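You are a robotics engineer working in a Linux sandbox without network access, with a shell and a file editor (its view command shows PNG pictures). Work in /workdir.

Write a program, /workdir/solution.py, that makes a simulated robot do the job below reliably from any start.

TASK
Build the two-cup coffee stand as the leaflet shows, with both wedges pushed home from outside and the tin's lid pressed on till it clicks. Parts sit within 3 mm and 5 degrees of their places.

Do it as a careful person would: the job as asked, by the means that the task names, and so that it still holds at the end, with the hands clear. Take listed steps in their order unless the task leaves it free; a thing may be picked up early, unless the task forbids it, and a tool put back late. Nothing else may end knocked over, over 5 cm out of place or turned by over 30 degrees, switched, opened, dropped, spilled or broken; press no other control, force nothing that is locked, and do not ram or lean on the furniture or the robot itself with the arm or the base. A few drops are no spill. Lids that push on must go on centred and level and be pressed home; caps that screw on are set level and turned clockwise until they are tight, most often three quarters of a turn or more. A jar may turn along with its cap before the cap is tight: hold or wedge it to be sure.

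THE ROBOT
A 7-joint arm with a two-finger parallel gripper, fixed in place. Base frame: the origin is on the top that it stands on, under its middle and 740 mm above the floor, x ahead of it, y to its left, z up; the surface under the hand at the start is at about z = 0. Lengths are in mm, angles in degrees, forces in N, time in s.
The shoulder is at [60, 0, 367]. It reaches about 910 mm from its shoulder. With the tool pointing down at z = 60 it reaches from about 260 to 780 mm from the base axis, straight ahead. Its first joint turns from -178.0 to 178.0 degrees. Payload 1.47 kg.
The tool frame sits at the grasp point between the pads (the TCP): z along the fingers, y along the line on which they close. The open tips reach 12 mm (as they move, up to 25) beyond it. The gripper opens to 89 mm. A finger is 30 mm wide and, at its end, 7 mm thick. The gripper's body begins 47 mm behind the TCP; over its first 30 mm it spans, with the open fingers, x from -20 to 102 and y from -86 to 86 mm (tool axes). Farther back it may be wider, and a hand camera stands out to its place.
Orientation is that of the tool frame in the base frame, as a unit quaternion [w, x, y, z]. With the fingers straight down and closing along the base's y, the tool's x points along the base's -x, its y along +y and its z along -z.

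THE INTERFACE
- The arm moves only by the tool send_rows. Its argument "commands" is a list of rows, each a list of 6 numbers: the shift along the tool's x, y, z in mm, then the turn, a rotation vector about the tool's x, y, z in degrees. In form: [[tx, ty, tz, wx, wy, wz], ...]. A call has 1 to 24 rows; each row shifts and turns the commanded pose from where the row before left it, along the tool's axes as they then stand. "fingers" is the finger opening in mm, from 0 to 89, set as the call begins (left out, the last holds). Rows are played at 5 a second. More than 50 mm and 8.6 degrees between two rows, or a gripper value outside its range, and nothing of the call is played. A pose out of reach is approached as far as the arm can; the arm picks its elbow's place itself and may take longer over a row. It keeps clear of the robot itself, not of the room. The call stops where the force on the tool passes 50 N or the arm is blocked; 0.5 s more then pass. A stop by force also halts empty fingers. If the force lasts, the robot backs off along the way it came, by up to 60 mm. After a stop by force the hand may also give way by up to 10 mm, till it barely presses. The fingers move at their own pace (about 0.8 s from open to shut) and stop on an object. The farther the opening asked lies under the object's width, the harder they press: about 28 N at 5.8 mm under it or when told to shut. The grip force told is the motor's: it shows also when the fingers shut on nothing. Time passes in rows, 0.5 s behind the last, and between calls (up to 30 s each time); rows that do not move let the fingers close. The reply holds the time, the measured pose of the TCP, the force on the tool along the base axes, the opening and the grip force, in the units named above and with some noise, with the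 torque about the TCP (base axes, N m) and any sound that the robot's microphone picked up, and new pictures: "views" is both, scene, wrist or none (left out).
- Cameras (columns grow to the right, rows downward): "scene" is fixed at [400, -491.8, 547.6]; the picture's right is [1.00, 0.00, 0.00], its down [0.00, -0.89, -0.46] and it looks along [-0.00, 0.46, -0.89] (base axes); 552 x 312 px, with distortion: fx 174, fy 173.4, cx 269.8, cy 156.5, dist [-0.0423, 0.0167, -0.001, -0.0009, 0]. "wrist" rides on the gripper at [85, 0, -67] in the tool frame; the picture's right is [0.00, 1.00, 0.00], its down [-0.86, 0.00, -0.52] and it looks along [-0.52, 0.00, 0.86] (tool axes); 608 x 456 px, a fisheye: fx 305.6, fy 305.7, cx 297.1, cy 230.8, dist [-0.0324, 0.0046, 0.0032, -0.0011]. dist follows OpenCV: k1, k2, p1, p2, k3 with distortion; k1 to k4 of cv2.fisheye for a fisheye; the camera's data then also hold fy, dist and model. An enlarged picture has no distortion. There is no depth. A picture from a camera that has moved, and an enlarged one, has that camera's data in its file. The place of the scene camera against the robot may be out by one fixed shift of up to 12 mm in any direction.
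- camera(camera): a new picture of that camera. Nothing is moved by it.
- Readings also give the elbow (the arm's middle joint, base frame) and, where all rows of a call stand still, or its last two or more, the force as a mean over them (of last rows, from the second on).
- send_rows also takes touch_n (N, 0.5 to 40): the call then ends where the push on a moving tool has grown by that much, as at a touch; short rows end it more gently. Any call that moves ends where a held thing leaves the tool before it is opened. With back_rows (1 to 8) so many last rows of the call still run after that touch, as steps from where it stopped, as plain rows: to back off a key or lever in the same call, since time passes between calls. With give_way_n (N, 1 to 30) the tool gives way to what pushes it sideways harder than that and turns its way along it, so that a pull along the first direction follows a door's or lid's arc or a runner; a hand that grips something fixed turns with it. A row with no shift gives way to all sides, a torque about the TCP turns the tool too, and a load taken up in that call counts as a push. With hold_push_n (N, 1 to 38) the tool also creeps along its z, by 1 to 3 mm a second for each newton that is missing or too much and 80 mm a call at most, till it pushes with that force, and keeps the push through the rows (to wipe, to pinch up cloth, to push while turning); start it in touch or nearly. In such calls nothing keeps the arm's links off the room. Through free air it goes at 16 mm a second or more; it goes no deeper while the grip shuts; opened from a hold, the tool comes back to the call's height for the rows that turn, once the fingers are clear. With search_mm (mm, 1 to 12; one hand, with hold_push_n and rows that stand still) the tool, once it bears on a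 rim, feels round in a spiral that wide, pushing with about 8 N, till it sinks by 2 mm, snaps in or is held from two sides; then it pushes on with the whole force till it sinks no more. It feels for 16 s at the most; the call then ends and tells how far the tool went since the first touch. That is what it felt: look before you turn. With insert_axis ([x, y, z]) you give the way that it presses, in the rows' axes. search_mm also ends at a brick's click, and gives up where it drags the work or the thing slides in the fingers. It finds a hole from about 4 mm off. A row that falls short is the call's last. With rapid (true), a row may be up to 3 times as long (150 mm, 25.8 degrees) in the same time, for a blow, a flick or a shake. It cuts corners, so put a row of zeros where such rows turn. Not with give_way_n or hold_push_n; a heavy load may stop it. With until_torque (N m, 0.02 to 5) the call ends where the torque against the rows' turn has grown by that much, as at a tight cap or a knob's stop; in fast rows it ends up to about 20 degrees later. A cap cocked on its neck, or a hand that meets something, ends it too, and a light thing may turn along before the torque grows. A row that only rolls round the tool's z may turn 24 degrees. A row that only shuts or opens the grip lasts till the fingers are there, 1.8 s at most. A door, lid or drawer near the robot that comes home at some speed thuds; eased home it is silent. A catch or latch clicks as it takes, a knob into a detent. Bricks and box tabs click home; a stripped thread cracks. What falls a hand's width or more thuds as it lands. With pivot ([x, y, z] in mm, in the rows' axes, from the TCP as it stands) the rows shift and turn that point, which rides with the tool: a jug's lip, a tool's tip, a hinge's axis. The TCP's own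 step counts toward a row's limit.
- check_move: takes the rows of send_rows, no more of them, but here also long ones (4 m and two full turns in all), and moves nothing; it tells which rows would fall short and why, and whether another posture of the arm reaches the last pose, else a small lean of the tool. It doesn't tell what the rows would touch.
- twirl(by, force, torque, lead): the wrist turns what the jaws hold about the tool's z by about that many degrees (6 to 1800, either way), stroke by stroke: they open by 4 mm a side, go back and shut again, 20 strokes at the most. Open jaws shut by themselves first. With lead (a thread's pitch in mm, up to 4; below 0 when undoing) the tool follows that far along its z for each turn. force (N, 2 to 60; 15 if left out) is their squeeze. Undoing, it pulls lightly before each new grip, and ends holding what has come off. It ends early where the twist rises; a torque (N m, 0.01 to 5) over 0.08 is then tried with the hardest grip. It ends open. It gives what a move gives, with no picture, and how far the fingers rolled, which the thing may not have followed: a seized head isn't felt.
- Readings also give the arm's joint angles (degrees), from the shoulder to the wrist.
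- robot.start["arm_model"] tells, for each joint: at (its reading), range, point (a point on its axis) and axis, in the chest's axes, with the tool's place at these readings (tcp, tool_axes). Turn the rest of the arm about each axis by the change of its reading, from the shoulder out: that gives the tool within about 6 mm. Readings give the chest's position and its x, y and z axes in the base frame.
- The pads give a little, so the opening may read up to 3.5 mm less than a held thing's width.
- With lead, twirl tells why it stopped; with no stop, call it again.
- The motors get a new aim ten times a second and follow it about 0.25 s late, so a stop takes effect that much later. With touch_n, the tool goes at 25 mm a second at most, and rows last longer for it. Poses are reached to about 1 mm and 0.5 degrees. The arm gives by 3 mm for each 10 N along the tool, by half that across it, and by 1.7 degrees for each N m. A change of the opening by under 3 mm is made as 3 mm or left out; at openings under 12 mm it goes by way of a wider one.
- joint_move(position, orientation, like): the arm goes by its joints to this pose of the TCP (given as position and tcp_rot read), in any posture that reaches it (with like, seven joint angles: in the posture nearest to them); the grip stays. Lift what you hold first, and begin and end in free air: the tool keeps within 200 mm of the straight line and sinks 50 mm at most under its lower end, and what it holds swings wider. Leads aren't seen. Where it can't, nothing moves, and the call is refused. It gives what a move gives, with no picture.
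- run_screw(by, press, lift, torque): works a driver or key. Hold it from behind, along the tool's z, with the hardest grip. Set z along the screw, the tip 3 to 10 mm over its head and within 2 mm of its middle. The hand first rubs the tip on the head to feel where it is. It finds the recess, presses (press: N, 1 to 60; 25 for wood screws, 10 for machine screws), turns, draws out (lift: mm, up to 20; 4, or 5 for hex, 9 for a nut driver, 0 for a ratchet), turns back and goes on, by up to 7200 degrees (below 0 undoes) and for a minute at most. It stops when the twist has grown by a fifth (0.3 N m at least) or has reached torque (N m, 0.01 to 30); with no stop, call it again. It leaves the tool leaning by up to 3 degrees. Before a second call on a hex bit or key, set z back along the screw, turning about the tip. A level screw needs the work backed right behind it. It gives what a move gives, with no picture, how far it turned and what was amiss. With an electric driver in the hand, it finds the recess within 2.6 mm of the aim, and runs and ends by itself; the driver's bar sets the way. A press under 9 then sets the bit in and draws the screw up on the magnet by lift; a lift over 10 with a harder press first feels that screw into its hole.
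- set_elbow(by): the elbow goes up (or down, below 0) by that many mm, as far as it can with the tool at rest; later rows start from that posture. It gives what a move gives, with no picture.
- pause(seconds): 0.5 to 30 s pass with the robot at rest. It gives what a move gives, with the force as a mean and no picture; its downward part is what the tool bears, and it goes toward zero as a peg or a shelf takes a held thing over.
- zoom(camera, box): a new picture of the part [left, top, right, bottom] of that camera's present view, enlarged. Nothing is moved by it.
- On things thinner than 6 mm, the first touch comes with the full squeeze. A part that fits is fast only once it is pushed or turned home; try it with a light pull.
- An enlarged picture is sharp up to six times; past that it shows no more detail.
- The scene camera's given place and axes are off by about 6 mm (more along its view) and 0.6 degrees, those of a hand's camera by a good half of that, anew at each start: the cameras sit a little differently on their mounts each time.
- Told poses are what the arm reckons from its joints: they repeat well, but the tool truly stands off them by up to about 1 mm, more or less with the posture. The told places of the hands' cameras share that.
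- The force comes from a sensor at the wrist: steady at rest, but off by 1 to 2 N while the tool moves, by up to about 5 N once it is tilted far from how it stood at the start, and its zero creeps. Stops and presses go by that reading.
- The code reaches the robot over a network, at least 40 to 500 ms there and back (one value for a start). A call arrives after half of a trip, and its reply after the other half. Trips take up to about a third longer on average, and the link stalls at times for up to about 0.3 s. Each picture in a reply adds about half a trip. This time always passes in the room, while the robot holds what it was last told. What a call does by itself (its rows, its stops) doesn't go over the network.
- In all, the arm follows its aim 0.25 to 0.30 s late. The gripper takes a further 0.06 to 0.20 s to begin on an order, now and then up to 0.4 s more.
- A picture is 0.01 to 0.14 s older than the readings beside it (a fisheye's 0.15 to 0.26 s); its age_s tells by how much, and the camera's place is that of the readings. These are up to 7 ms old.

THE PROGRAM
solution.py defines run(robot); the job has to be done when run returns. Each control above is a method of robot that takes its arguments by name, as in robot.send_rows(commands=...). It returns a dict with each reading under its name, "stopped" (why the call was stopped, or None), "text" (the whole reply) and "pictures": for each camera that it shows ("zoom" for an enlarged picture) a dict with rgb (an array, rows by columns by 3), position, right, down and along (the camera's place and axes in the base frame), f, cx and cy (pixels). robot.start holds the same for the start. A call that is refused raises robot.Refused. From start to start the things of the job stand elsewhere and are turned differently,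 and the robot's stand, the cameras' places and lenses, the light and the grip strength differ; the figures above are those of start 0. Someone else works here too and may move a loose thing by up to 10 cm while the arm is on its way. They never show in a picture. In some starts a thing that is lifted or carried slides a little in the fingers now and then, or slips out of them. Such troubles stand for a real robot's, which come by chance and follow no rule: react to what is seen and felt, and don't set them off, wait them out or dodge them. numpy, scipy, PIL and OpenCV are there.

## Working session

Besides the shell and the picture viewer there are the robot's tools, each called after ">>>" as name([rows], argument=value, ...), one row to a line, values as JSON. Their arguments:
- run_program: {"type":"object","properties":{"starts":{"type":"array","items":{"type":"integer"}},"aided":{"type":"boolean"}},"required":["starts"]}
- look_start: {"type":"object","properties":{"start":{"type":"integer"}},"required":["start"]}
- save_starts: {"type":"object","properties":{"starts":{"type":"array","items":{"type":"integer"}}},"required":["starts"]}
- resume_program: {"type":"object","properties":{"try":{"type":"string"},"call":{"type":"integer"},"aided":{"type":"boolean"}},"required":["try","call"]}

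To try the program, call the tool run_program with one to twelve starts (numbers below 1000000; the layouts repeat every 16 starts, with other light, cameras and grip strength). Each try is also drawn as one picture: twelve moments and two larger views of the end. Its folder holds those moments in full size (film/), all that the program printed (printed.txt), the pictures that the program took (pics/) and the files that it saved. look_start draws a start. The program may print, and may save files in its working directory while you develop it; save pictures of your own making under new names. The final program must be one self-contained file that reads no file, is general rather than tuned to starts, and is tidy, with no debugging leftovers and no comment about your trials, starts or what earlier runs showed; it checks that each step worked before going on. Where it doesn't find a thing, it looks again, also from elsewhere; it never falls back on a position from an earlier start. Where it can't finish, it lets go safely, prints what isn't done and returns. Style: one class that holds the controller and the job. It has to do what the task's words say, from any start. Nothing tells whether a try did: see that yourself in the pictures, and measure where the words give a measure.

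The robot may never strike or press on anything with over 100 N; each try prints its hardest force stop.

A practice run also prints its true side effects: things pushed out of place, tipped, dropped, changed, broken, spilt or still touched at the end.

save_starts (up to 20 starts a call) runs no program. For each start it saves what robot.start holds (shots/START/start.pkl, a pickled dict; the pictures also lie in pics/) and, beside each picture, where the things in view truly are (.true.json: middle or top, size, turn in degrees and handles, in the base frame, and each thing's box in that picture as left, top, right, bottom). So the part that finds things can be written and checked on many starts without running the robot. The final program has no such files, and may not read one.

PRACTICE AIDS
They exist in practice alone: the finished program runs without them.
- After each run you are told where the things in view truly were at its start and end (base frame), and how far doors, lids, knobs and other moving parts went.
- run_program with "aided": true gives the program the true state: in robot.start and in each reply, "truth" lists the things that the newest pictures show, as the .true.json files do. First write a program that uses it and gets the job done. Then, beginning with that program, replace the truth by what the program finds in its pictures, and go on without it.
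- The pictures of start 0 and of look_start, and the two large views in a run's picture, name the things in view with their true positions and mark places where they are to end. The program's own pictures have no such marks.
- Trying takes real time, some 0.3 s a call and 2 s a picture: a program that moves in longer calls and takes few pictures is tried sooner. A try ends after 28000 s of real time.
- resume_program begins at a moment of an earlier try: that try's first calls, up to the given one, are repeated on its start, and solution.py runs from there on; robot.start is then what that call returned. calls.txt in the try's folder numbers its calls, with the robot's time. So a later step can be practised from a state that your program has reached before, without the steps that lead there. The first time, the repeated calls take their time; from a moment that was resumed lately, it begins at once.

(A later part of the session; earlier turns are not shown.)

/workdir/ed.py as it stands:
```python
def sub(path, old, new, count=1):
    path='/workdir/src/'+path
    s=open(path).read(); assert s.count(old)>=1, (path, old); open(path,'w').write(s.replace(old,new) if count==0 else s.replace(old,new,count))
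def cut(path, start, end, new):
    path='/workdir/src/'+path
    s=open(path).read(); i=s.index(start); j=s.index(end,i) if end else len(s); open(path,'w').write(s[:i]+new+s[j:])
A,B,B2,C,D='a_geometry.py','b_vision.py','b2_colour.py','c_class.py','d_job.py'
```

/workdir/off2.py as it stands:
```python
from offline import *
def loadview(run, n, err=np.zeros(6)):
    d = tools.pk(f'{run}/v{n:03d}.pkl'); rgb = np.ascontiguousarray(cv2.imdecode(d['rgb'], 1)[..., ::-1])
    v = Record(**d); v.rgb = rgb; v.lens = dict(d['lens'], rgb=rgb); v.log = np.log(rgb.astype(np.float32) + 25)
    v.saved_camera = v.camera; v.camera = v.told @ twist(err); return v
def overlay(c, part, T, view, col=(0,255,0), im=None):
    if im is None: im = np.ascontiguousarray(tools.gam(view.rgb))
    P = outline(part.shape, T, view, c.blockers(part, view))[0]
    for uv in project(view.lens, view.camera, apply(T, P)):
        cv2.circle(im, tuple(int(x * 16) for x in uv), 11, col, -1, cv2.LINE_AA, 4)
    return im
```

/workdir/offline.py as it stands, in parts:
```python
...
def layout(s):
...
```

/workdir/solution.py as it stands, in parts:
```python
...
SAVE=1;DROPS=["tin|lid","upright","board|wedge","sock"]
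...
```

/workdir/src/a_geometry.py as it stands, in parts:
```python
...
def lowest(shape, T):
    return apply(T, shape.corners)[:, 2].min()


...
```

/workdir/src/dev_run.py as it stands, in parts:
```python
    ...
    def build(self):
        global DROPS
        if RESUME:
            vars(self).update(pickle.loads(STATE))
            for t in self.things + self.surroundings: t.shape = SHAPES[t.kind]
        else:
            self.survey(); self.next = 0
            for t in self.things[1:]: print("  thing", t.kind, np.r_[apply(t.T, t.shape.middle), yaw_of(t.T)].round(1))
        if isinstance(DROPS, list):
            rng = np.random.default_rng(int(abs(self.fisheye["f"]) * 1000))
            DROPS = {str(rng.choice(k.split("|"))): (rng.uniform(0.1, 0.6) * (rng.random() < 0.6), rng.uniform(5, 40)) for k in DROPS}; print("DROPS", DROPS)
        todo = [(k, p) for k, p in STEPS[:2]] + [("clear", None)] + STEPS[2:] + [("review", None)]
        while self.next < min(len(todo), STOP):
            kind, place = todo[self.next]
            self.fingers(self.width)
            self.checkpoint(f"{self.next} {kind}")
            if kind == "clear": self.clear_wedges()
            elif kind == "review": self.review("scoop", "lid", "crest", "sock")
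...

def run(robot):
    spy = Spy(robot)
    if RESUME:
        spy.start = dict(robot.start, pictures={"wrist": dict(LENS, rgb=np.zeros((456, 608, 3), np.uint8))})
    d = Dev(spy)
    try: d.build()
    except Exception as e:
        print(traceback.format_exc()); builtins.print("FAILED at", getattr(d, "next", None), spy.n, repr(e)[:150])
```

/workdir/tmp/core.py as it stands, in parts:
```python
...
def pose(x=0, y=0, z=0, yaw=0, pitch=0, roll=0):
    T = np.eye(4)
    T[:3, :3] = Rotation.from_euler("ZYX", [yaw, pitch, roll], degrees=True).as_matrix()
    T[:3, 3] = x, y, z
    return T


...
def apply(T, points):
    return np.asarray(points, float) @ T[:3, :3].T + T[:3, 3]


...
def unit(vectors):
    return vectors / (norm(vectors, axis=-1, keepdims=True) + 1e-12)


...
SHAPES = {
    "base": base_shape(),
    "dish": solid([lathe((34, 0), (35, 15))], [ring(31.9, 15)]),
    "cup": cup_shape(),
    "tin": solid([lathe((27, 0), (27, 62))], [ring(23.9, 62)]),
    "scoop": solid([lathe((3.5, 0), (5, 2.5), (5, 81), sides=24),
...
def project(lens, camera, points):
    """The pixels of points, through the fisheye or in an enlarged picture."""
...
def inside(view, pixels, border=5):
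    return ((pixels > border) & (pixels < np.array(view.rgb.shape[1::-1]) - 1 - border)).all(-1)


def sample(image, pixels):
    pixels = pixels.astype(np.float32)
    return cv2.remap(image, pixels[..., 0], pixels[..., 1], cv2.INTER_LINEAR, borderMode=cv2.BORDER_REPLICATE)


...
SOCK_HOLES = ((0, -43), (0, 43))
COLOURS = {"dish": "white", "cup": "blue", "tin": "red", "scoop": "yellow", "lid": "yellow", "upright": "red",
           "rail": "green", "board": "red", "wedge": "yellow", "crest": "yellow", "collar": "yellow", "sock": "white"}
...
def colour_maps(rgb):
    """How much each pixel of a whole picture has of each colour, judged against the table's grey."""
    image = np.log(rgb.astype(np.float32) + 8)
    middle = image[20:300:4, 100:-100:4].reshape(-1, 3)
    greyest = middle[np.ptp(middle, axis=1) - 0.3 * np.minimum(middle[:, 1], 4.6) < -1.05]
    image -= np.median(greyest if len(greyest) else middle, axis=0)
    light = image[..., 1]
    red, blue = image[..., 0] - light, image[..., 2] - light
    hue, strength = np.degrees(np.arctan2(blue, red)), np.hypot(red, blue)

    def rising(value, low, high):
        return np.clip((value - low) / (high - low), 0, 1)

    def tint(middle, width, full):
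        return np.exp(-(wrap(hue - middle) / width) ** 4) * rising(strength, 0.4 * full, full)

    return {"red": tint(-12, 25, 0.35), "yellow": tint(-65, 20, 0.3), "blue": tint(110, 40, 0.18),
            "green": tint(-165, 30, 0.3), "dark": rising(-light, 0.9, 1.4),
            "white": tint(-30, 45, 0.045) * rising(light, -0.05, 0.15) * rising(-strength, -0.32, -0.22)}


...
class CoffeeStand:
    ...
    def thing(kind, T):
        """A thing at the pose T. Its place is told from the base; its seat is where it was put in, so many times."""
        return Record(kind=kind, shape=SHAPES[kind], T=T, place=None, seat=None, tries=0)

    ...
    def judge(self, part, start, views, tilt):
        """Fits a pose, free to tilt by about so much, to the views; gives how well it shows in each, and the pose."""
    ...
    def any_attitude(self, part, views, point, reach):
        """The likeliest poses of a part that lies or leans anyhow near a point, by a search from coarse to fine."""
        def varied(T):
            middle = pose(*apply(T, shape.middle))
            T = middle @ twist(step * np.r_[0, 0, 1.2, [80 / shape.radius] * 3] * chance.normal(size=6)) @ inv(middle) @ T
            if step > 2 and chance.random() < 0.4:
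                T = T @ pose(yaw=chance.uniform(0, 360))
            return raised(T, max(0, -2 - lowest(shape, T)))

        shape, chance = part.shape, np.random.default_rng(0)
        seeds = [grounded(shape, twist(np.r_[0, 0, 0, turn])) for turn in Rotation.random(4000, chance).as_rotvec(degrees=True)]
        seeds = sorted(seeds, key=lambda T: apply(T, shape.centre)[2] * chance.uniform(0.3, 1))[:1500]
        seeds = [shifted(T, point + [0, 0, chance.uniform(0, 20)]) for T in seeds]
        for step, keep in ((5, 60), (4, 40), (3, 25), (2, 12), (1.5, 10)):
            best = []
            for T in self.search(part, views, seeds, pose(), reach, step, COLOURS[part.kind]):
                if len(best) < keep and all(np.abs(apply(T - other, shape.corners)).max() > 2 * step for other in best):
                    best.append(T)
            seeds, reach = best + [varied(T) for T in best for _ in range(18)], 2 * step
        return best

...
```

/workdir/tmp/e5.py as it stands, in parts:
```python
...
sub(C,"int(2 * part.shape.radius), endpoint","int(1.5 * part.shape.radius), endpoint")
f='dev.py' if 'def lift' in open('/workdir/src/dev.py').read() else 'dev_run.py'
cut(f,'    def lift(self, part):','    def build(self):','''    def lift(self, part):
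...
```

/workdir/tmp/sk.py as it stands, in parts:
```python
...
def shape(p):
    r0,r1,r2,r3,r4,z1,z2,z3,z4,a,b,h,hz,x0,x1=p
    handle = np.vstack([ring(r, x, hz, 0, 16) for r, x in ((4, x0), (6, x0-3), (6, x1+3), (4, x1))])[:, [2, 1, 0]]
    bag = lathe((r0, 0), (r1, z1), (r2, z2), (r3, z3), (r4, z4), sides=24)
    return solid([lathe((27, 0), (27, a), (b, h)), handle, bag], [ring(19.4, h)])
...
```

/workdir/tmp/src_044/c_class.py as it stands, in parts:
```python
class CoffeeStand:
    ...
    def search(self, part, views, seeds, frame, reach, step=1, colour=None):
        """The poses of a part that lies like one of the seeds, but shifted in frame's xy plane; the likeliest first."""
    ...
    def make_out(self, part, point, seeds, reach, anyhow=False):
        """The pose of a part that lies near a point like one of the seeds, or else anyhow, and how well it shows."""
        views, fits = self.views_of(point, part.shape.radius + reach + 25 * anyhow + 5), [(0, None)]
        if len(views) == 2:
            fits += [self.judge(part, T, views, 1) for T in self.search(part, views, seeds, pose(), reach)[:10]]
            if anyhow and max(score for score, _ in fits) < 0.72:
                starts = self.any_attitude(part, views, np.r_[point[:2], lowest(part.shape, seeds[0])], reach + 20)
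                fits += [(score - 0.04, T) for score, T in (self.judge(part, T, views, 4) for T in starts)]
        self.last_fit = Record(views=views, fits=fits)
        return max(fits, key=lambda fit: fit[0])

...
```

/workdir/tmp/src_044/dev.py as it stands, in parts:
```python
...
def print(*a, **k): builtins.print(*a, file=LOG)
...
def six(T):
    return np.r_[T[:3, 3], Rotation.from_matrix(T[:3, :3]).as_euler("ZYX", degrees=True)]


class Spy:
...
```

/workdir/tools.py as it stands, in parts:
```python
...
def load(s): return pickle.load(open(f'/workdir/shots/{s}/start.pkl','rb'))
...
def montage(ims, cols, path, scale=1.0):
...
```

```bash
cd /workdir; cat tmp/any.py | head -40; for s in 16 19 22 25 28 37; do echo "## $s"; grep "make_out.*upright" runs/045_start$s/log.txt | head -12 | cut -c1-150; done; cat tmp/up1.py
```

```text
from off2 import *
import re
def cases(run,starts):
    for s in starts:
        L=open(f'runs/{run:03d}_start{s}/log.txt').read().split('DROP ')[1:]
        for b in L:
            m=re.search(r"\{'name.*\}",b)
            if m: yield f'runs/{run:03d}_start{s}', b.split()[0], eval(m[0]), [int(x) for x in re.findall(r' view (\d+)',b)]
def setup(d,kind,ns):
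    c=layout(0); V=[loadview(d,n) for n in ns]
    for v in V: v.camera=v.saved_camera
    c.things=[c.thing(k,T) for k,T,p in V[0].things]
    i=max((i for i,t in enumerate(c.things) if t.kind==kind),key=lambda i:c.things[i].T[2,3])
    return c,c.things[i],V
if __name__=='__main__':
    ims=[]; rng=np.random.default_rng(1)
    for d,kind,t,ns in cases(int(sys.argv[1]),eval(sys.argv[2])):
        if len(sys.argv)>3 and kind not in sys.argv[3]: continue
        c,part,V=setup(d,kind,ns); V=V[1:3]
        t0=time.time(); point=np.r_[t['centre'][:2]+rng.uniform(-20,20,2),0]
        best=c.any_attitude(part,V,point,40)
        fits=[c.fit(part,T,V,pose(*apply(T,part.shape.middle)),(3,3,3,3,3,3)) for T in best]
        T,s=max(fits,key=lambda f:f[1]); part.T=T
        print(d,kind,f'{s:.2f}',np.array([f[1] for f in fits]),'err',(apply(T,part.shape.middle)-t['centre']).round(1),'tilt',round(tilt_of(T)),t['tilt'],'low',round(lowest(part.shape,T),1),f'{time.time()-t0:.0f}s',flush=True)
        ims.append(overlay(c,part,T,V[0])); pickle.dump(T,open(f'{d}/T{ns[0]}.pkl','wb'))
    tools.montage(ims,4,'tmp/a.png',0.7)
## 16
 make_out v[83, 84] upright at [513. -75.   9.] 1002 -> 0.27 [ 533.6    7.6   43.6 -108.3  -83.2 -159.8]  TRUE[-50.9   6.2  41.8] y115 t57/96 cpu 34
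 make_out v[85, 86] upright at [545.  20.   9.] 1002 -> 0.34 [531.1 107.   49.    6.8 -74.   86.4]  TRUE[-50.6 -92.6  24.4] y0 t57/89 cpu 38
 make_out v[87, 88] upright at [238.  72.  23.] 1002 -> 0.22 [258.   -6.7  52.5  -0.7  84.7 -77.4]  TRUE[160.4 110.8  61.6] y1 t0/89 cpu 39
 make_out v[89] upright at [648. 109.   9.] 1002 -> 0.00 [440.5 130.   22.5   0.3  -0.    0. ]  TRUE[-0.5 65.  -0. ] y0 t0/0 cpu 0
 make_out v[91, 92] upright at [532. -84.   9.] 1002 -> 0.34 [ 577.1  -42.9  168.4  104.2   33.6 -159.5]  TRUE[-71.3  18.9 -20.4] y-97 t57/141 cpu 40
 make_out v[93, 94] upright at [534.  -1.   9.] 1002 -> 0.41 [ 580.6  -41.6  199.5   84.2  -12.1 -162.5]  TRUE[-68.6 -58.8 -37.3] y-77 t57/159 cpu 39
 make_out v[95, 96] upright at [236.  78.  23.] 1002 -> 0.30 [219.  195.   35.7 166.4  59.8 -90.5]  TRUE[242.4  91.   80.7] y-166 t0/90 cpu 40
 make_out v[97] upright at [ 622. -181.    9.] 1002 -> 0.00 [440.5 130.   22.5   0.3  -0.    0. ]  TRUE[-0.5 65.  -0. ] y0 t0/0 cpu 0
 make_out v[98, 99] upright at [381. -97.  37.] 1002 -> 0.30 [288.2 -62.1  75.3 -99.5 -22.  -31.8]  TRUE[144.3 -38.2 -74. ] y106 t57/38 cpu 40
 make_out v[101, 102] upright at [ 322. -186.   37.] 1002 -> 0.24 [ 352.9 -302.    24.6    0.3   10.9  -88.5]  TRUE[133.1 129.6  48. ] y7 t57/89 cpu 4
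 make_out v[103, 104] upright at [ 516. -104.    9.] 1002 -> 0.27 [ 507.4  -27.9  166.7  -98.7  -46.5 -164.5]  TRUE[-36.3  17.3 -29.7] y106 t57/132 cp
 make_out v[105, 106] upright at [238.  68.  23.] 1002 -> 0.28 [236.3 -26.3  23.2 -12.9   0.3 -90.1]  TRUE[182.9 130.1  92.9] y13 t0/90 cpu 41
## 19
 make_out v[86, 87] upright at [492. -79.   9.] 1002 -> 0.70 [399.5 -96.1  26.9  -2.   71.5   1.3]  TRUE[-0.   0.3  0.4] y-1 t71/71 cpu 39
 make_out v[89, 90] upright at [ 488. -101.   57.] 1 -> 0.70 [399.5 -96.   27.1  -1.7  71.3   1.6]  TRUE[ 0.   0.2 -0.1] y-1 t71/71 cpu 1
 make_out v[92, 93] upright at [ 488. -101.   57.] 1 -> 0.70 [399.6 -95.9  27.2  -1.5  71.2   1.7]  TRUE[ 0.   0.1 -0.2] y-1 t71/71 cpu 1
 make_out v[95, 96] upright at [ 488. -101.   57.] 1 -> 0.69 [401.4 -95.9  27.2  -1.8  71.1   1.5]  TRUE[-1.7  0.1 -0.4] y-1 t71/71 cpu 1
 make_out v[98, 99] upright at [ 490. -101.   57.] 1 -> 0.71 [399.6 -96.   26.8  -1.8  71.3   1.5]  TRUE[-0.   0.2  0.2] y-1 t71/71 cpu 1
## 22
 make_out v[80, 81] upright at [ 498. -116.    9.] 1002 -> 0.83 [407.3 -99.6  24.1  -6.7  61.5  -8.3]  TRUE[-0.6 -0.3  0.7] y8 t62/62 cpu 36
 make_out v[83, 84] upright at [490. -96.  68.] 1 -> 0.84 [ 407.3 -100.4   24.7   -7.3   61.6   -8.9]  TRUE[-0.8  0.2  0.4] y8 t62/62 cpu 1
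 make_out v[86, 87] upright at [490. -96.  69.] 1 -> 0.86 [ 407.  -100.1   24.9   -7.5   61.7   -9.2]  TRUE[-0.5 -0.   0.3] y9 t62/62 cpu 1
 make_out v[89, 90] upright at [489. -96.  69.] 1 -> 0.83 [ 406.9 -100.2   25.1   -7.5   61.4   -9.2]  TRUE[-0.2  0.1 -0.2] y9 t62/62 cpu 1
 make_out v[92, 93] upright at [489. -96.  69.] 1 -> 0.80 [ 406.4 -100.4   25.6   -7.5   61.5   -9.2]  TRUE[ 0.2  0.3 -0.7] y9 t62/62 cpu 1
## 25
 make_out v[83, 84] upright at [ 325. -244.   37.] 1002 -> 0.30 [ 320.1 -351.2   57.5  139.1  -89.4  130.3]  TRUE[174.9 226.7 -34.9] y-55 t90/90 cpu 3
 make_out v[85, 86] upright at [561. -48.   9.] 1002 -> 0.34 [ 535.8 -120.7   29.1  156.    89.8   71.7]  TRUE[-49.1  -3.4  -7.2] y-72 t90/90 cpu 36
 make_out v[87, 88] upright at [245.  62.  23.] 1002 -> 0.35 [ 249.8  197.5   50.3  172.8   82.2 -114.5]  TRUE[162.7  86.7  71. ] y-173 t0/93 cpu 40
 make_out v[89, 90] upright at [615. -59.   9.] 1002 -> 0.28 [600.9 -68.9 203.  165.6   0.4 179.8]  TRUE[-105.7   37.8  -87.5] y-82 t90/180 cpu 38
 make_out v[92, 93] upright at [ 335. -235.   37.] 1002 -> 0.29 [ 326.6 -349.4   57.2   30.8  -89.4 -119.6]  TRUE[171.5 225.  -34.7] y53 t90/90 cpu 41
 make_out v[94, 95] upright at [560. -69.   9.] 1002 -> 0.29 [562.3  29.6   9.1 174.2   0.1 -90.1]  TRUE[-56.8  32.4  13. ] y-90 t90/90 cpu 42
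 make_out v[96] upright at [ 620. -105.    9.] 1002 -> 0.00 [440.7 129.9  22.5   0.3  -0.    0. ]  TRUE[-0.7 65.1 -0. ] y0 t0/0 cpu 0
 make_out v[97, 98] upright at [232. 111.  23.] 1002 -> 0.30 [240.3 216.5  32.7  35.8 -86.   71.7]  TRUE[171.5  67.6  81.3] y-36 t0/89 cpu 42
 make_out v[99, 100] upright at [379. -98.  37.] 1002 -> 0.27 [385.1   5.7  57.2 -59.1 -89.7 131.9]  TRUE[138.5  52.6 -34.8] y143 t90/90 cpu 41
 make_out v[102, 103] upright at [ 318. -199.   37.] 1002 -> 0.25 [ 366.3 -105.8   37.   -19.4    0.    90.2]  TRUE[160.7 163.  -14.8] y103 t90/90 cpu
 make_out v[104, 105] upright at [569. -36.   9.] 1002 -> 0.40 [542.6 -90.7  35.9 -96.8 -49.9   1.7]  TRUE[-52.3 -11.7 -74. ] y-179 t90/50 cpu 39
 make_out v[106, 107] upright at [570.  55.   9.] 1002 -> 0.31 [558.8  56.3 203.  -94.4   0.3 179.5]  TRUE[-62.1 -87.8 -87.5] y178 t90/179 cpu 39
## 28
 make_out v[83, 84] upright at [ 366. -231.   37.] 1002 -> 0.29 [ 353.4 -306.2   24.8   -1.2    1.9  -86.7]  TRUE[133.5 114.9  47.9] y-1 t53/87 cpu 35
 make_out v[85, 86] upright at [555. -99.   9.] 1002 -> 0.61 [414.2 -94.6  22.   -1.2  52.9   0.9]  TRUE[ 0.3 -0.3 -0.4] y-1 t53/53 cpu 38
 make_out v[87, 88] upright at [555.  -8.   9.] 1002 -> 0.35 [555.2 106.1  28.9 -12.6 -88.4  95.9]  TRUE[ -55.4 -111.2   49.4] y11 t53/90 cpu 40
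 make_out v[89, 90] upright at [214.  61.  23.] 1002 -> 0.20 [ 263.1  164.4  133.2  107.5   43.1 -133.3]  TRUE[228.5  92.9  29.7] y-108 t0/120 cpu 41
 make_out v[92, 93] upright at [ 332. -233.   37.] 1002 -> 0.29 [ 325.  -348.7   57.1  115.6  -89.8  156.2]  TRUE[166.9 157.3  21.2] y-118 t53/90 cpu 
 make_out v[94, 95] upright at [ 529. -128.    9.] 1002 -> 0.79 [413.5 -94.6  21.2  -1.9  53.    0.3]  TRUE[ 0.9 -0.4  0.6] y0 t53/53 cpu 43
 make_out v[97, 98] upright at [488. -98.  77.] 1 -> 0.83 [413.8 -95.2  21.6  -2.   52.8   0.2]  TRUE[ 0.8  0.2 -0.2] y0 t53/53 cpu 1
 make_out v[100, 101] upright at [488. -98.  78.] 1 -> 0.79 [413.9 -95.1  21.6  -2.   52.8   0.2]  TRUE[ 0.8  0.  -0.2] y0 t53/53 cpu 1
 make_out v[103, 104] upright at [488. -98.  78.] 1 -> 0.76 [413.6 -95.3  21.8  -2.   52.7   0.2]  TRUE[ 1.1  0.2 -0.5] y0 t53/53 cpu 1
 make_out v[106, 107] upright at [488. -98.  78.] 1 -> 0.75 [413.9 -95.2  21.6  -1.9  52.7   0.2]  TRUE[ 0.7  0.1 -0.2] y0 t53/53 cpu 1
## 37
 make_out v[91, 92] upright at [ 384. -141.    9.] 1002 -> 0.45 [ 370.2 -237.4    8.7   -1.2    0.4  -89.9]  TRUE[117.9 143.9  69.1] y2 t53/90 cpu 35
 make_out v[93, 94] upright at [ 326. -140.   37.] 1002 -> 0.27 [ 323.5 -248.7   56.3  -29.2  -89.4  -59.7]  TRUE[168.3 155.2  21.2] y30 t53/90 cpu 39
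 make_out v[95, 96] upright at [558.  84.   9.] 1002 -> 0.29 [ 544.8  186.8   29.4 -178.8  -88.   -94.9]  TRUE[-48.7 -93.5  48.9] y180 t53/90 cpu 40
 make_out v[97, 98] upright at [228. 196.  23.] 1002 -> 0.19 [220.3 111.2  37.9 -21.6  74.4 -86.2]  TRUE[179.9  99.2  76.5] y22 t0/89 cpu 40
 make_out v[100, 101] upright at [537. -41.   9.] 1002 -> 0.62 [416.   -0.9  22.9   1.2  53.1   0.4]  TRUE[-0.7 -0.  -1.1] y0 t53/53 cpu 40
 make_out v[102, 103] upright at [560.  64.   9.] 1002 -> 0.33 [ 543.8  177.9   29.3 -167.1  -89.  -106.5]  TRUE[-47.9 -84.6  49.2] y168 t53/90 cpu 40
 make_out v[104, 105] upright at [219. 178.  23.] 1002 -> 0.20 [218.8 108.5  38.9 -23.2  74.8 -87.8]  TRUE[181.3 102.   76.1] y23 t0/89 cpu 40
 make_out v[106, 107] upright at [160. 211.   9.] 1002 -> 0.18 [ 227.1  312.8   53.7  118.6   74.3 -124.9]  TRUE[255.5  64.2  76.7] y-119 t0/99 cpu 38
 make_out v[108, 109] upright at [379.   3.  37.] 1002 -> 0.48 [379.9  -5.2  54.  -94.8  19.2 -15.3]  TRUE[ 88.1  36.8 -61.2] y96 t53/24 cpu 40
 make_out v[111, 112] upright at [491.   0.  79.] 1 -> 0.68 [415.7  -0.   22.2   1.2  52.7   0.4]  TRUE[ 0.  -0.8 -1. ] y0 t53/53 cpu 1
 make_out v[114, 115] upright at [490.   1.  79.] 1 -> 0.69 [415.9  -0.2  22.    1.1  52.6   0.4]  TRUE[-0.2 -0.7 -0.7] y0 t53/53 cpu 1
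 make_out v[117, 118] upright at [490.   1.  79.] 1 -> 0.72 [415.8   0.   22.    1.   52.7   0.3]  TRUE[-0.1 -0.8 -0.6] y0 t53/53 cpu 1
import sys; sys.path.insert(0,'/workdir')
from offline import *
def staged(kind,last=False):
    step=[i for i,(k,_) in enumerate(STEPS) if k==kind][-last]
    c=layout(0)
    for k,place in STEPS[:step]:
        parts=[t for t in c.things if t.kind==k and t.place is None]
        if not parts: c.things.append(c.thing(k,pose())); parts=[c.things[-1]]
        part=min(parts,key=lambda t:norm((t.T-c.base.T@place)[:2,3])); part.place=place; part.T=c.base.T@place
    for w,p in zip([t for t in c.things if t.kind=='wedge' and t.place is None],((100,-520),(280,-560))): w.T=pose(*p)
    part=min([t for t in c.things if t.kind==kind and t.place is None],key=lambda t:t.T[1,3]); part.place=STEPS[step][1]
    return c,part
def show(c,part):
    out=[]; t=time.time(); g0=c.choose_grip
    def cg(*a):
        g=g0(*a); out.append(f'spin{g.spin} sl{abs((part.T@g.T)[2,1]):.1f} w{g.width} rel{180-tilt_of(g.T):.0f}'); return g
    c.choose_grip=cg; was=six(part.T).round()
    take(c,part,out); del c.choose_grip
    print('   ',was,' '.join(out)[:210],f'{time.time()-t:.0f}s',flush=True)
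if __name__=='__main__':
    c,part=staged('upright')
    for p in ([409.81,-93.55,24,-2.92,56.56,-11.45],[399.52,-96.09,26.93,-2.03,71.48,1.28],[407.33,-99.61,24.13,-6.68,61.49,-8.3],[486.21,-123.13,18.45,-5.64,29.31,-89.28],[413.52,-94.62,21.16,-1.89,53.01,0.34]):
        part.T=pose(*p); show(c,part)
```

```bash
cd /workdir; python - <<'E'
from ed import *
sub(B if False else C,'''            if step > 2 and chance.random() < 0.4:
                T = T @ pose(yaw=chance.uniform(0, 360))
''','''            if step > 2 and chance.random() < 0.4:
                T = T @ pose(*shape.middle, chance.uniform(0, 360), chance.choice([0, 180])) @ pose(*-shape.middle)
''') if False else None
E
cat > tmp/any3.py <<'E'
import sys; sys.path.insert(0,'/workdir')
from off2 import *
CASES=[(16,83,[513,-75,9],[409.81,-93.55,24,-2.92,56.56,-11.45]),(16,91,[532,-84,9],None),(16,103,[516,-104,9],None),(16,113,[459,-81,9],None),(16,125,[466,-92,9],None),(16,117,[549,-51,9],None),
 (25,85,[561,-48,9],[486.21,-123.13,18.45,-5.64,29.31,-89.28]),(25,94,[560,-69,9],None),(25,104,[569,-36,9],None),(28,85,[555,-99,9],[413.52,-94.62,21.16,-1.89,53.01,0.34]),(37,100,[537,-41,9],[415.97,-0.91,22.9,1.17,53.05,0.35])]
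truth=None
for i,(s,n,point,t) in enumerate(CASES):
    truth=t or truth
    if i%2!=int(sys.argv[1]): continue
    c=layout(5 if s==37 else 0); V=[loadview(f'runs/045_start{s}',k) for k in (n,n+1)]
    for v in V: v.camera=v.saved_camera
    c.things=[c.thing(k,T) for k,T,p in V[0].things]
    part=min([t for t in c.things if t.kind=='upright'],key=lambda t:t.T[1,3])
    t0=time.time(); point=np.array(point,float); TT=pose(*truth)
    starts=c.any_attitude(part,V,np.r_[point[:2],0],float(sys.argv[2]))
    fits=[c.judge(part,T,V,4) for T in starts]; sc,T=max(fits,key=lambda f:f[0])
    print(s,n,'off',(apply(TT,part.shape.middle)-point).round(),f'{sc:.2f} true {c.judge(part,TT,V,4)[0]:.2f}','err',np.abs(apply(T-TT,part.shape.corners)).max().round(),six(T).round(),f'{time.time()-t0:.0f}s',flush=True)
E
python -c "import offline"; (python tmp/any3.py 0 85 > tmp/o0.txt 2>&1 & sleep 3; python tmp/any3.py 1 85 > tmp/o1.txt 2>&1; wait); cat tmp/o0.txt tmp/o1.txt
```

```text
16 83 off [-26.  -4.  65.] 0.31 true 0.82 err 182.0 [558. -65. 128.  -5.  52. 167.] 25s
16 103 off [-29.  25.  65.] 0.27 true 0.73 err 164.0 [ 537. -161.   46.  161.  -77.  111.] 26s
16 125 off [21. 13. 65.] 0.33 true 0.85 err 215.0 [ 396. -281.   77.   34.  -60. -120.] 24s
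25 85 off [-65.  18.  10.] 0.48 true 0.75 err 8.0 [ 487. -124.   17.   -6.   19.  -90.] 25s
25 104 off [-73.   6.  10.] 0.39 true 0.76 err 122.0 [538. -93.  27. -92. -66.  -4.] 25s
37 100 off [-46.  41.  70.] 0.65 true 0.65 err 0.0 [416.  -1.  23.   1.  53.   0.] 26s
16 91 off [-45.   5.  65.] 0.34 true 0.86 err 145.0 [530.  21.  26.  22. -73.  71.] 26s
16 113 off [28.  2. 65.] 0.35 true 0.78 err 150.0 [532.  24.  35.  17. -85.  76.] 25s
16 117 off [-62. -28.  65.] 0.87 true 0.87 err 1.0 [410. -94.  23.  -3.  56. -12.] 25s
25 94 off [-64.  39.  10.] 0.68 true 0.70 err 4.0 [ 488. -124.   23.   -6.   30.  -90.] 25s
28 85 off [-67.   1.  68.] 0.68 true 0.62 err 1.0 [414. -95.  22.  -2.  53.   0.] 25s
```

```bash
cd /workdir; python - <<'E'
from ed import *
sub(C,'''                T = T @ pose(yaw=chance.uniform(0, 360))
''','''                T = T @ pose(*shape.middle, chance.uniform(0, 360), 180 * (chance.random() < 0.3)) @ pose(*-shape.middle)
''')
sub(C,'''        for step, keep in ((5, 60), (4, 40), (3, 25), (2, 12), (1.5, 10)):
''','''        rounds = [(10, 100), (7, 80)] * (shape.radius > 80) + [(5, 60), (4, 40), (3, 25), (2, 12), (1.5, 10)]
        for step, keep in rounds:
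''')
E
python -c "import offline"; (python tmp/any3.py 0 85 > tmp/o0.txt 2>&1 & sleep 3; python tmp/any3.py 1 85 > tmp/o1.txt 2>&1; wait); cat tmp/o0.txt tmp/o1.txt
```

```text
Traceback (most recent call last):
  File "/workdir/tmp/any3.py", line 14, in <module>
    starts=c.any_attitude(part,V,np.r_[point[:2],0],float(sys.argv[2]))
  File "/workdir/tmp/core.py", line 1170, in any_attitude
    rounds = [(10, 100), (7, 80)] * (shape.radius > 80) + [(5, 60), (4, 40), (3, 25), (2, 12), (1.5, 10)]
             ~~~~~~~~~~~~~~~~~~~~~^~~~~~~~~~~~~~~~~~~~~
TypeError: can't multiply sequence by non-int of type 'numpy.bool'
Traceback (most recent call last):
  File "/workdir/tmp/any3.py", line 14, in <module>
    starts=c.any_attitude(part,V,np.r_[point[:2],0],float(sys.argv[2]))
  File "/workdir/tmp/core.py", line 1170, in any_attitude
    rounds = [(10, 100), (7, 80)] * (shape.radius > 80) + [(5, 60), (4, 40), (3, 25), (2, 12), (1.5, 10)]
             ~~~~~~~~~~~~~~~~~~~~~^~~~~~~~~~~~~~~~~~~~~
TypeError: can't multiply sequence by non-int of type 'numpy.bool'
```

```bash
cd /workdir; python - <<'E'
from ed import *
sub(C,'''        rounds = [(10, 100), (7, 80)] * (shape.radius > 80) + [(5, 60), (4, 40), (3, 25), (2, 12), (1.5, 10)]
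        for step, keep in rounds:
''','''        rounds = ((10, 100), (7, 80), (5, 60), (4, 40), (3, 25), (2, 12), (1.5, 10))
        for step, keep in rounds[0 if shape.radius > 80 else 2:]:
''')
E
python -c "import offline"; (python tmp/any3.py 0 85 > tmp/o0.txt 2>&1 & sleep 3; python tmp/any3.py 1 85 > tmp/o1.txt 2>&1; wait); cat tmp/o0.txt tmp/o1.txt
```

```text
16 83 off [-26.  -4.  65.] 0.82 true 0.82 err 0.0 [410. -94.  24.  -3.  57. -12.] 29s
16 103 off [-29.  25.  65.] 0.33 true 0.73 err 177.0 [ 500.   -1.  150. -122.  -55. -139.] 29s
16 125 off [21. 13. 65.] 0.34 true 0.85 err 248.0 [ 364. -104.   30. -180.  -27.  -76.] 26s
25 85 off [-65.  18.  10.] 0.33 true 0.75 err 244.0 [557.  86.  28.  38. -87.  47.] 30s
25 104 off [-73.   6.  10.] 0.52 true 0.76 err 223.0 [ 556.   63.  147.  -98.  -60. -177.] 29s
37 100 off [-46.  41.  70.] 0.24 true 0.65 err 204.0 [ 479.  -26.  200.   99.   38. -149.] 27s
16 91 off [-45.   5.  65.] 0.44 true 0.86 err 146.0 [ 392. -201.   35.  108.   14.   31.] 24s
16 113 off [28.  2. 65.] 0.29 true 0.78 err 213.0 [ 429. -236.  142.   71.  -46. -150.] 26s
16 117 off [-62. -28.  65.] 0.87 true 0.87 err 1.0 [410. -94.  23.  -3.  56. -12.] 30s
25 94 off [-64.  39.  10.] 0.31 true 0.70 err 243.0 [555.  87.  45. -19. -73. 103.] 29s
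28 85 off [-67.   1.  68.] 0.68 true 0.62 err 1.0 [414. -95.  22.  -2.  53.  -0.] 29s
```

```bash
cd /workdir; cat > tmp/v1.py <<'E'
import sys; sys.path.insert(0,'/workdir')
from off2 import *
ims=[]
for s,n in ((16,103),(16,125),(25,85)):
    for k in (n,n+1):
        v=loadview(f'runs/045_start{s}',k); ims.append(np.ascontiguousarray(tools.gam(v.rgb)))
        t=colour_maps(v.rgb)['red']; ims.append(cv2.cvtColor(np.uint8(255*t),cv2.COLOR_GRAY2BGR))
tools.montage(ims,4,'tmp/a.png',0.6)
E
python tmp/v1.py
```

```text
(no output)
```

View /workdir/tmp/a.png

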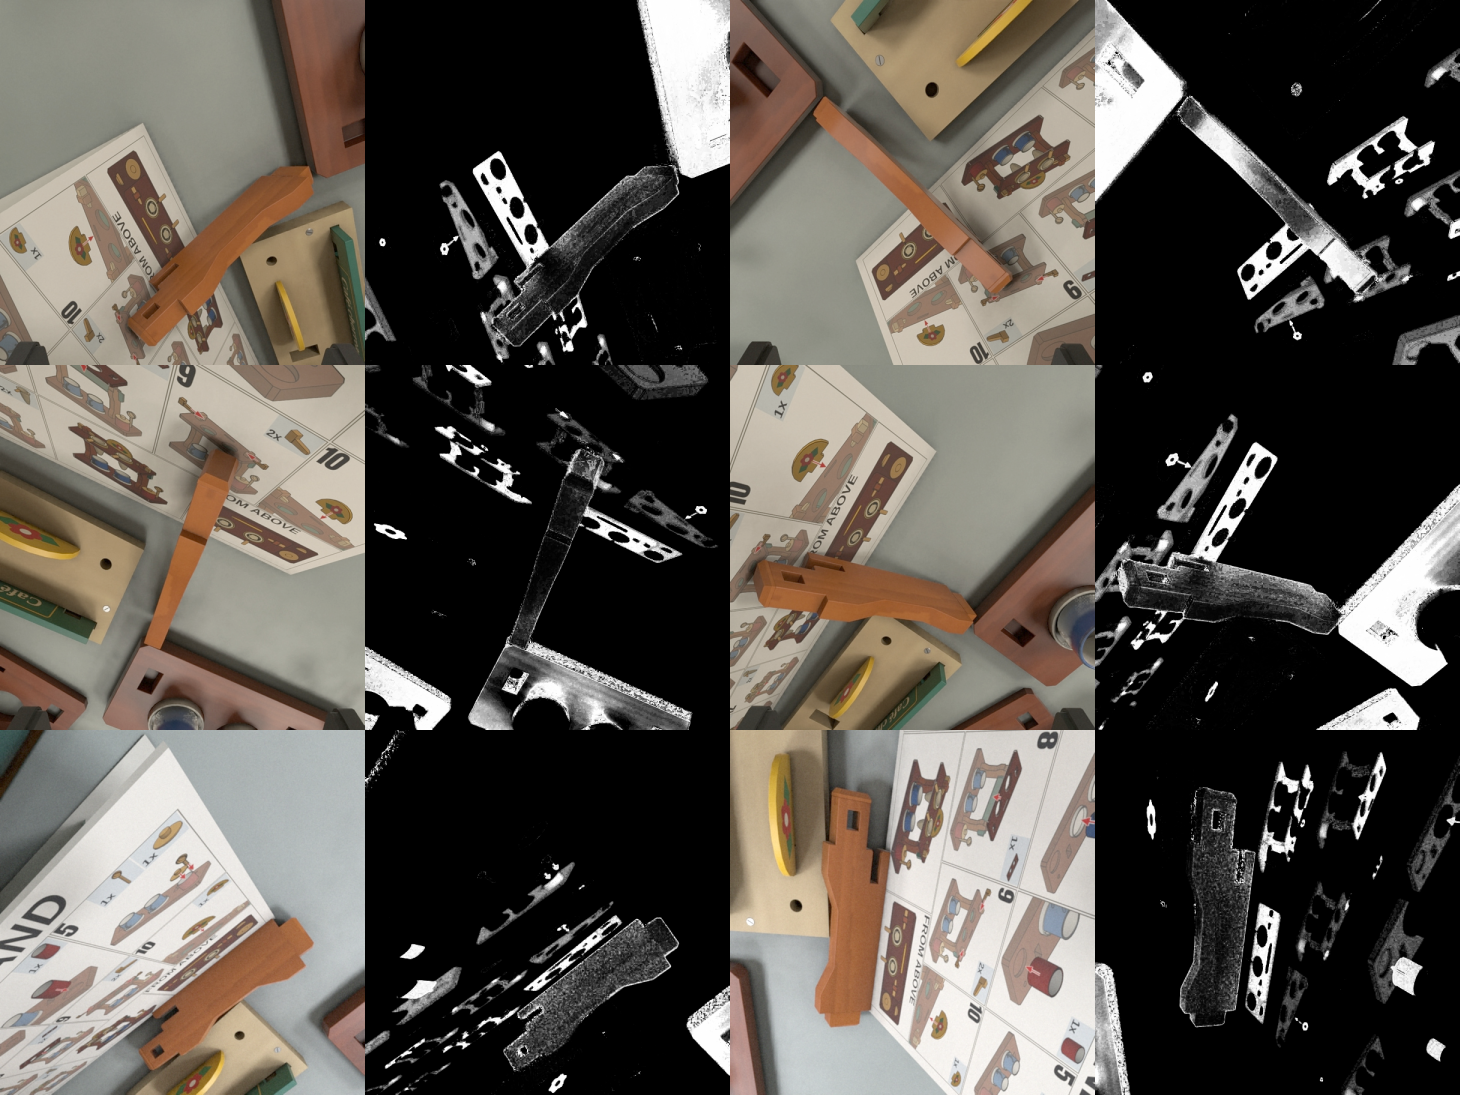

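```bash
cd /workdir; cat > tmp/hue.py <<'E'
import sys; sys.path.insert(0,'/workdir')
from off2 import *
def hs(rgb):
    image = np.log(rgb.astype(np.float32) + 8)
    middle = image[20:300:4, 100:-100:4].reshape(-1, 3)
    greyest = middle[np.ptp(middle, axis=1) - 0.3 * np.minimum(middle[:, 1], 4.6) < -1.05]
    image -= np.median(greyest if len(greyest) else middle, axis=0)
    light = image[..., 1]; red, blue = image[..., 0] - light, image[..., 2] - light
    return np.degrees(np.arctan2(blue, red)), np.hypot(red, blue)
from collections import defaultdict
out=defaultdict(list)
for d in sorted(glob.glob('runs/04[0-5]_start*')):
    for kind in ('upright','board','base','crest','wedge','rail','tin'):
        fs=sorted(glob.glob(f'{d}/f*{kind}.pkl'))[:2]
        for f in fs:
            n=int(os.path.basename(f)[1:4]); r=tools.pk(f)
            v=loadview(d,n); v.camera=v.saved_camera; sh=SHAPES[kind]
            P=sh.points-2.5*unit(sh.face+sh.other_face); P=P[~sh.rim]
            px=project(v.lens,v.camera,apply(r['T'],P)); px=px[inside(v,px)]
            if len(px)<50: continue
            h,s=hs(v.rgb); h=sample(h,px[None])[0]; s=sample(s,px[None])[0]; k=s>0.2
            if k.sum()>30: out[kind].append([*np.percentile(h[k],[25,50,75]),np.median(s[k])])
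for k,v in out.items():
    v=np.array(v); print(k,len(v)); print(np.percentile(v,[0,10,50,90,100],axis=0))
E
python tmp/hue.py
```

```text
upright 12
[[-42.63 -37.82 -32.46   0.51]
 [-42.34 -37.01 -31.05   0.53]
 [-41.03 -35.46 -28.94   0.61]
 [-39.89 -33.56 -26.61   0.69]
 [-39.34 -33.41 -23.03   0.71]]
board 6
[[-26.52 -21.87 -15.53   0.51]
 [-26.17 -21.57 -15.43   0.52]
 [-25.19 -20.42 -14.79   0.56]
 [-23.2  -19.35 -11.18   0.59]
 [-22.16 -19.1  -10.54   0.6 ]]
base 12
[[-33.84 -30.06 -24.98   0.36]
 [-31.74 -28.93 -24.71   0.45]
 [-27.64 -25.39 -22.19   0.57]
 [-25.02 -22.41 -18.81   0.6 ]
 [-24.65 -21.74 -18.28   0.6 ]]
wedge 12
[[-62.65 -61.68 -60.29   0.46]
 [-62.36 -61.48 -59.89   0.48]
 [-61.42 -60.23 -57.59   0.52]
 [-59.61 -57.91 -55.88   0.55]
 [-59.32 -57.87 -55.7    0.55]]
tin 12
[[-7.31 -5.91 -4.26  0.75]
 [-7.23 -5.77 -4.19  0.81]
 [-6.8  -5.02 -3.73  0.85]
 [-6.21 -4.68 -2.7   0.97]
 [-5.81 -4.25 -2.64  0.99]]
```

```bash
cd /workdir; python - <<'E'
from ed import *
sub(B2,'"upright": "red",','"upright": "orange",')
sub(B2,'''    return {"red": tint(-12, 25, 0.35), "yellow": tint(-65, 20, 0.3), "blue": tint(110, 40, 0.18),
            "green": tint(-165, 30, 0.3), "dark": rising(-light, 0.9, 1.4),''','''    return {"red": tint(-12, 25, 0.35), "orange": tint(-38, 12, 0.5), "yellow": tint(-65, 20, 0.3),
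            "green": tint(-165, 30, 0.3), "blue": tint(110, 40, 0.18), "dark": rising(-light, 0.9, 1.4),''')
E
sed -i "s/\['red'\]/['orange']/" tmp/v1.py; python tmp/v1.py; (python tmp/any3.py 0 85 > tmp/o0.txt 2>&1 & sleep 3; python tmp/any3.py 1 85 > tmp/o1.txt 2>&1; wait); cat tmp/o0.txt tmp/o1.txt
```

```text
16 83 off [-26.  -4.  65.] 0.82 true 0.82 err 0.0 [410. -94.  24.  -3.  57. -12.] 29s
16 103 off [-29.  25.  65.] 0.73 true 0.73 err 1.0 [410. -94.  24.  -4.  56. -12.] 29s
16 125 off [21. 13. 65.] 0.86 true 0.85 err 0.0 [410. -94.  24.  -2.  57. -11.] 29s
25 85 off [-65.  18.  10.] 0.74 true 0.75 err 3.0 [ 487. -124.   21.   -6.   30.  -90.] 30s
25 104 off [-73.   6.  10.] 0.47 true 0.76 err 8.0 [ 486. -124.   21.   -6.   20.  -89.] 30s
37 100 off [-46.  41.  70.] 0.65 true 0.65 err 0.0 [416.  -1.  23.   1.  53.   0.] 30s
16 91 off [-45.   5.  65.] 0.86 true 0.86 err 0.0 [410. -94.  24.  -3.  57. -11.] 29s
16 113 off [28.  2. 65.] 0.79 true 0.78 err 0.0 [410. -94.  24.  -3.  57. -12.] 29s
16 117 off [-62. -28.  65.] 0.87 true 0.87 err 1.0 [410. -94.  23.  -3.  56. -12.] 31s
25 94 off [-64.  39.  10.] 0.71 true 0.70 err 5.0 [ 488. -124.   23.   -6.   30.  -90.] 30s
28 85 off [-67.   1.  68.] 0.64 true 0.62 err 1.0 [414. -95.  22.  -2.  53.   0.] 30s
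```

View /workdir/tmp/a.png

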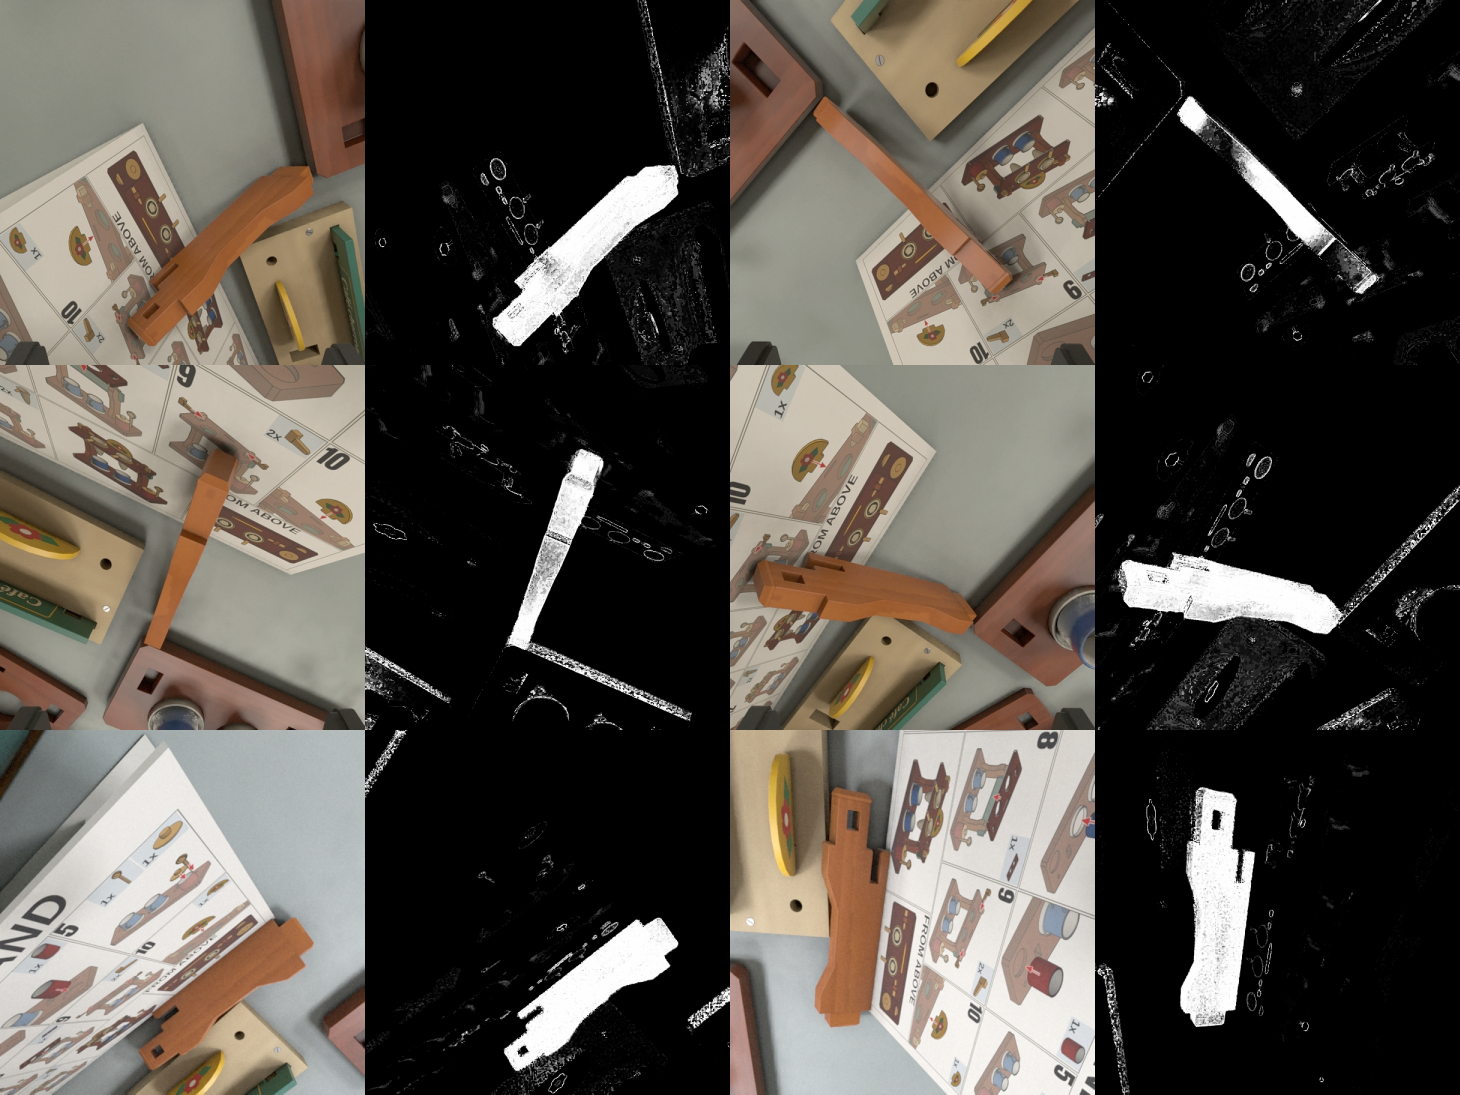

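```bash
cd /workdir; python - <<'E'
from ed import *
sub(C,'''                starts = self.any_attitude(part, views, np.r_[point[:2], lowest(part.shape, seeds[0])], reach + 20)
''','''                floor = np.r_[point[:2], lowest(part.shape, seeds[0])]
                starts = self.any_attitude(part, views, floor, reach + max(20, part.shape.radius / 2))
''')
sub('dev_run.py','''rng = np.random.default_rng(int(abs(self.fisheye["f"]) * 1000))''','''rng = np.random.default_rng(int(abs(self.camera_error[0]) * 1e5) + SEED)''')
sub('dev_run.py','''def run(robot):
    spy = Spy(robot)
''','''def run(robot):
    global RESUME, STATE
    if RESUME:
        RESUME, STATE = STATES[min(STATES, key=lambda t: abs(t - robot.start["t"]))]
    spy = Spy(robot)
''')
E
cat > mk.sh <<'E'
#!/bin/bash
# usage: mk.sh 'RESUME=None;STOP=99;...' [files]
cd /workdir/src
{ cat a_geometry.py b_vision.py b2_colour.py c_class.py d_job.py; echo; echo "RESUME=None;STOP=99;VERBOSE=0;SAVE=1;LAYOUT=0;WATCH=None;DROPS={};SEED=0"; echo "$1"
python - "$1" <<'P'
import sys,pickle,re,numpy as np
RESUME=None; exec(sys.argv[1])
if RESUME:
    S={}
    for run,call in RESUME if isinstance(RESUME,list) else [RESUME]:
        t=float(re.search(rf'call {call} t ([\d.]+)',open(f'/workdir/runs/{run}/log.txt').read())[1])
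        S[t]=((run,call),open(f'/workdir/runs/{run}/state{call}.pkl','rb').read())
    print('STATES =',S)
    w=pickle.load(open('/workdir/shots/0/start.pkl','rb'))['pictures']['wrist']
    print('LENS =',{k:np.array(v).tolist() for k,v in w.items() if k!='rgb'})
P
cat dev.py ${2:-dev_run.py}; } > ../solution.py
python -m py_compile ../solution.py
E
grep "== 8" runs/045*/log.txt
./mk.sh 'STOP=11;RESUME=[("045_start16",370),("045_start22",347),("045_start28",372),("045_start37",423)];DROPS=["upright","rail"]'
```

```text
runs/045_start16/log.txt:== 8 upright: call 370 t 529.8 cpu 46
runs/045_start19/log.txt:== 8 upright: call 378 t 617.0 cpu 49
runs/045_start22/log.txt:== 8 upright: call 347 t 464.5 cpu 47
runs/045_start25/log.txt:== 8 upright: call 370 t 552.7 cpu 46
runs/045_start28/log.txt:== 8 upright: call 372 t 535.1 cpu 45
runs/045_start37/log.txt:== 8 upright: call 423 t 583.3 cpu 49
```

>>> resume_program(try="045_start16", call=369, aided=true)

```text
start 16: the program ran to its end; ended at 872 s after 193 calls; force stops 0; side effects: none; picture: runs/046_start16/film.png
truly, at the start (base frame, mm): drip dish middle [319.0, -499.0, 8.0], turned -92.0 degrees; enamel cup middle [89.0, -437.0, 29.0], turned -98.0 degrees; stand upright middle [440.0, 195.0, 116.0], turned -90.0 degrees; locking wedge middle [166.0, -117.0, 12.0], turned -71.0 degrees; brass collar middle [174.0, -677.0, 11.0], turned -53.0 degrees; flannel coffee sock middle [433.0, -542.0, 72.0], turned -90.0 degrees; drip dish middle [320.0, -595.0, 8.0], turned -90.0 degrees; enamel cup middle [221.0, -531.0, 29.0], turned -107.0 degrees; stand upright middle [440.0, 130.0, 116.0], turned -90.0 degrees; locking wedge middle [204.0, -253.0, 12.0], turned 97.0 degrees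; brass collar middle [359.0, -718.0, 11.0], turned -63.0 degrees; flannel coffee sock middle [433.0, -628.0, 72.0], turned -90.0 degrees; name rail middle [375.0, 95.0, 36.0], turned -90.0 degrees; stand top board middle [226.0, 75.0, 7.0], turned -103.0 degrees; painted crest middle [445.0, 55.0, 42.0], turned -90.0 degrees; wooden coffee scoop middle [448.0, -17.0, 62.0], turned -90.0 degrees
truly, at the end (base frame, mm): drip dish middle [297.0, -170.0, 32.0], turned -33.0 degrees; enamel cup middle [285.0, -171.0, 57.0], turned -91.0 degrees; stand upright middle [337.0, -115.0, 120.0], turned -90.0 degrees; locking wedge middle [320.0, -481.0, 12.0], turned 49.0 degrees; brass collar middle [174.0, -677.0, 11.0], turned -53.0 degrees; flannel coffee sock middle [433.0, -542.0, 72.0], turned -90.0 degrees; drip dish middle [297.0, -261.0, 32.0], turned -90.0 degrees; enamel cup middle [285.0, -261.0, 57.0], turned -90.0 degrees; stand upright middle [337.0, -315.0, 120.0], turned -90.0 degrees; locking wedge middle [120.0, -561.0, 12.0], turned 67.0 degrees; brass collar middle [359.0, -718.0, 11.0], turned -63.0 degrees; flannel coffee sock middle [433.0, -628.0, 72.0], turned -90.0 degrees; name rail middle [353.0, -215.0, 164.0], turned -90.0 degrees; stand top board middle [226.0, 75.0, 7.0], turned -103.0 degrees; painted crest middle [445.0, 55.0, 42.0], turned -90.0 degrees; wooden coffee scoop middle [358.0, -376.0, 66.0], turned -90.0 degrees
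trouble 388 the upright slipped out of the fingers
trouble 520 the rail slipped out of the fingers
```

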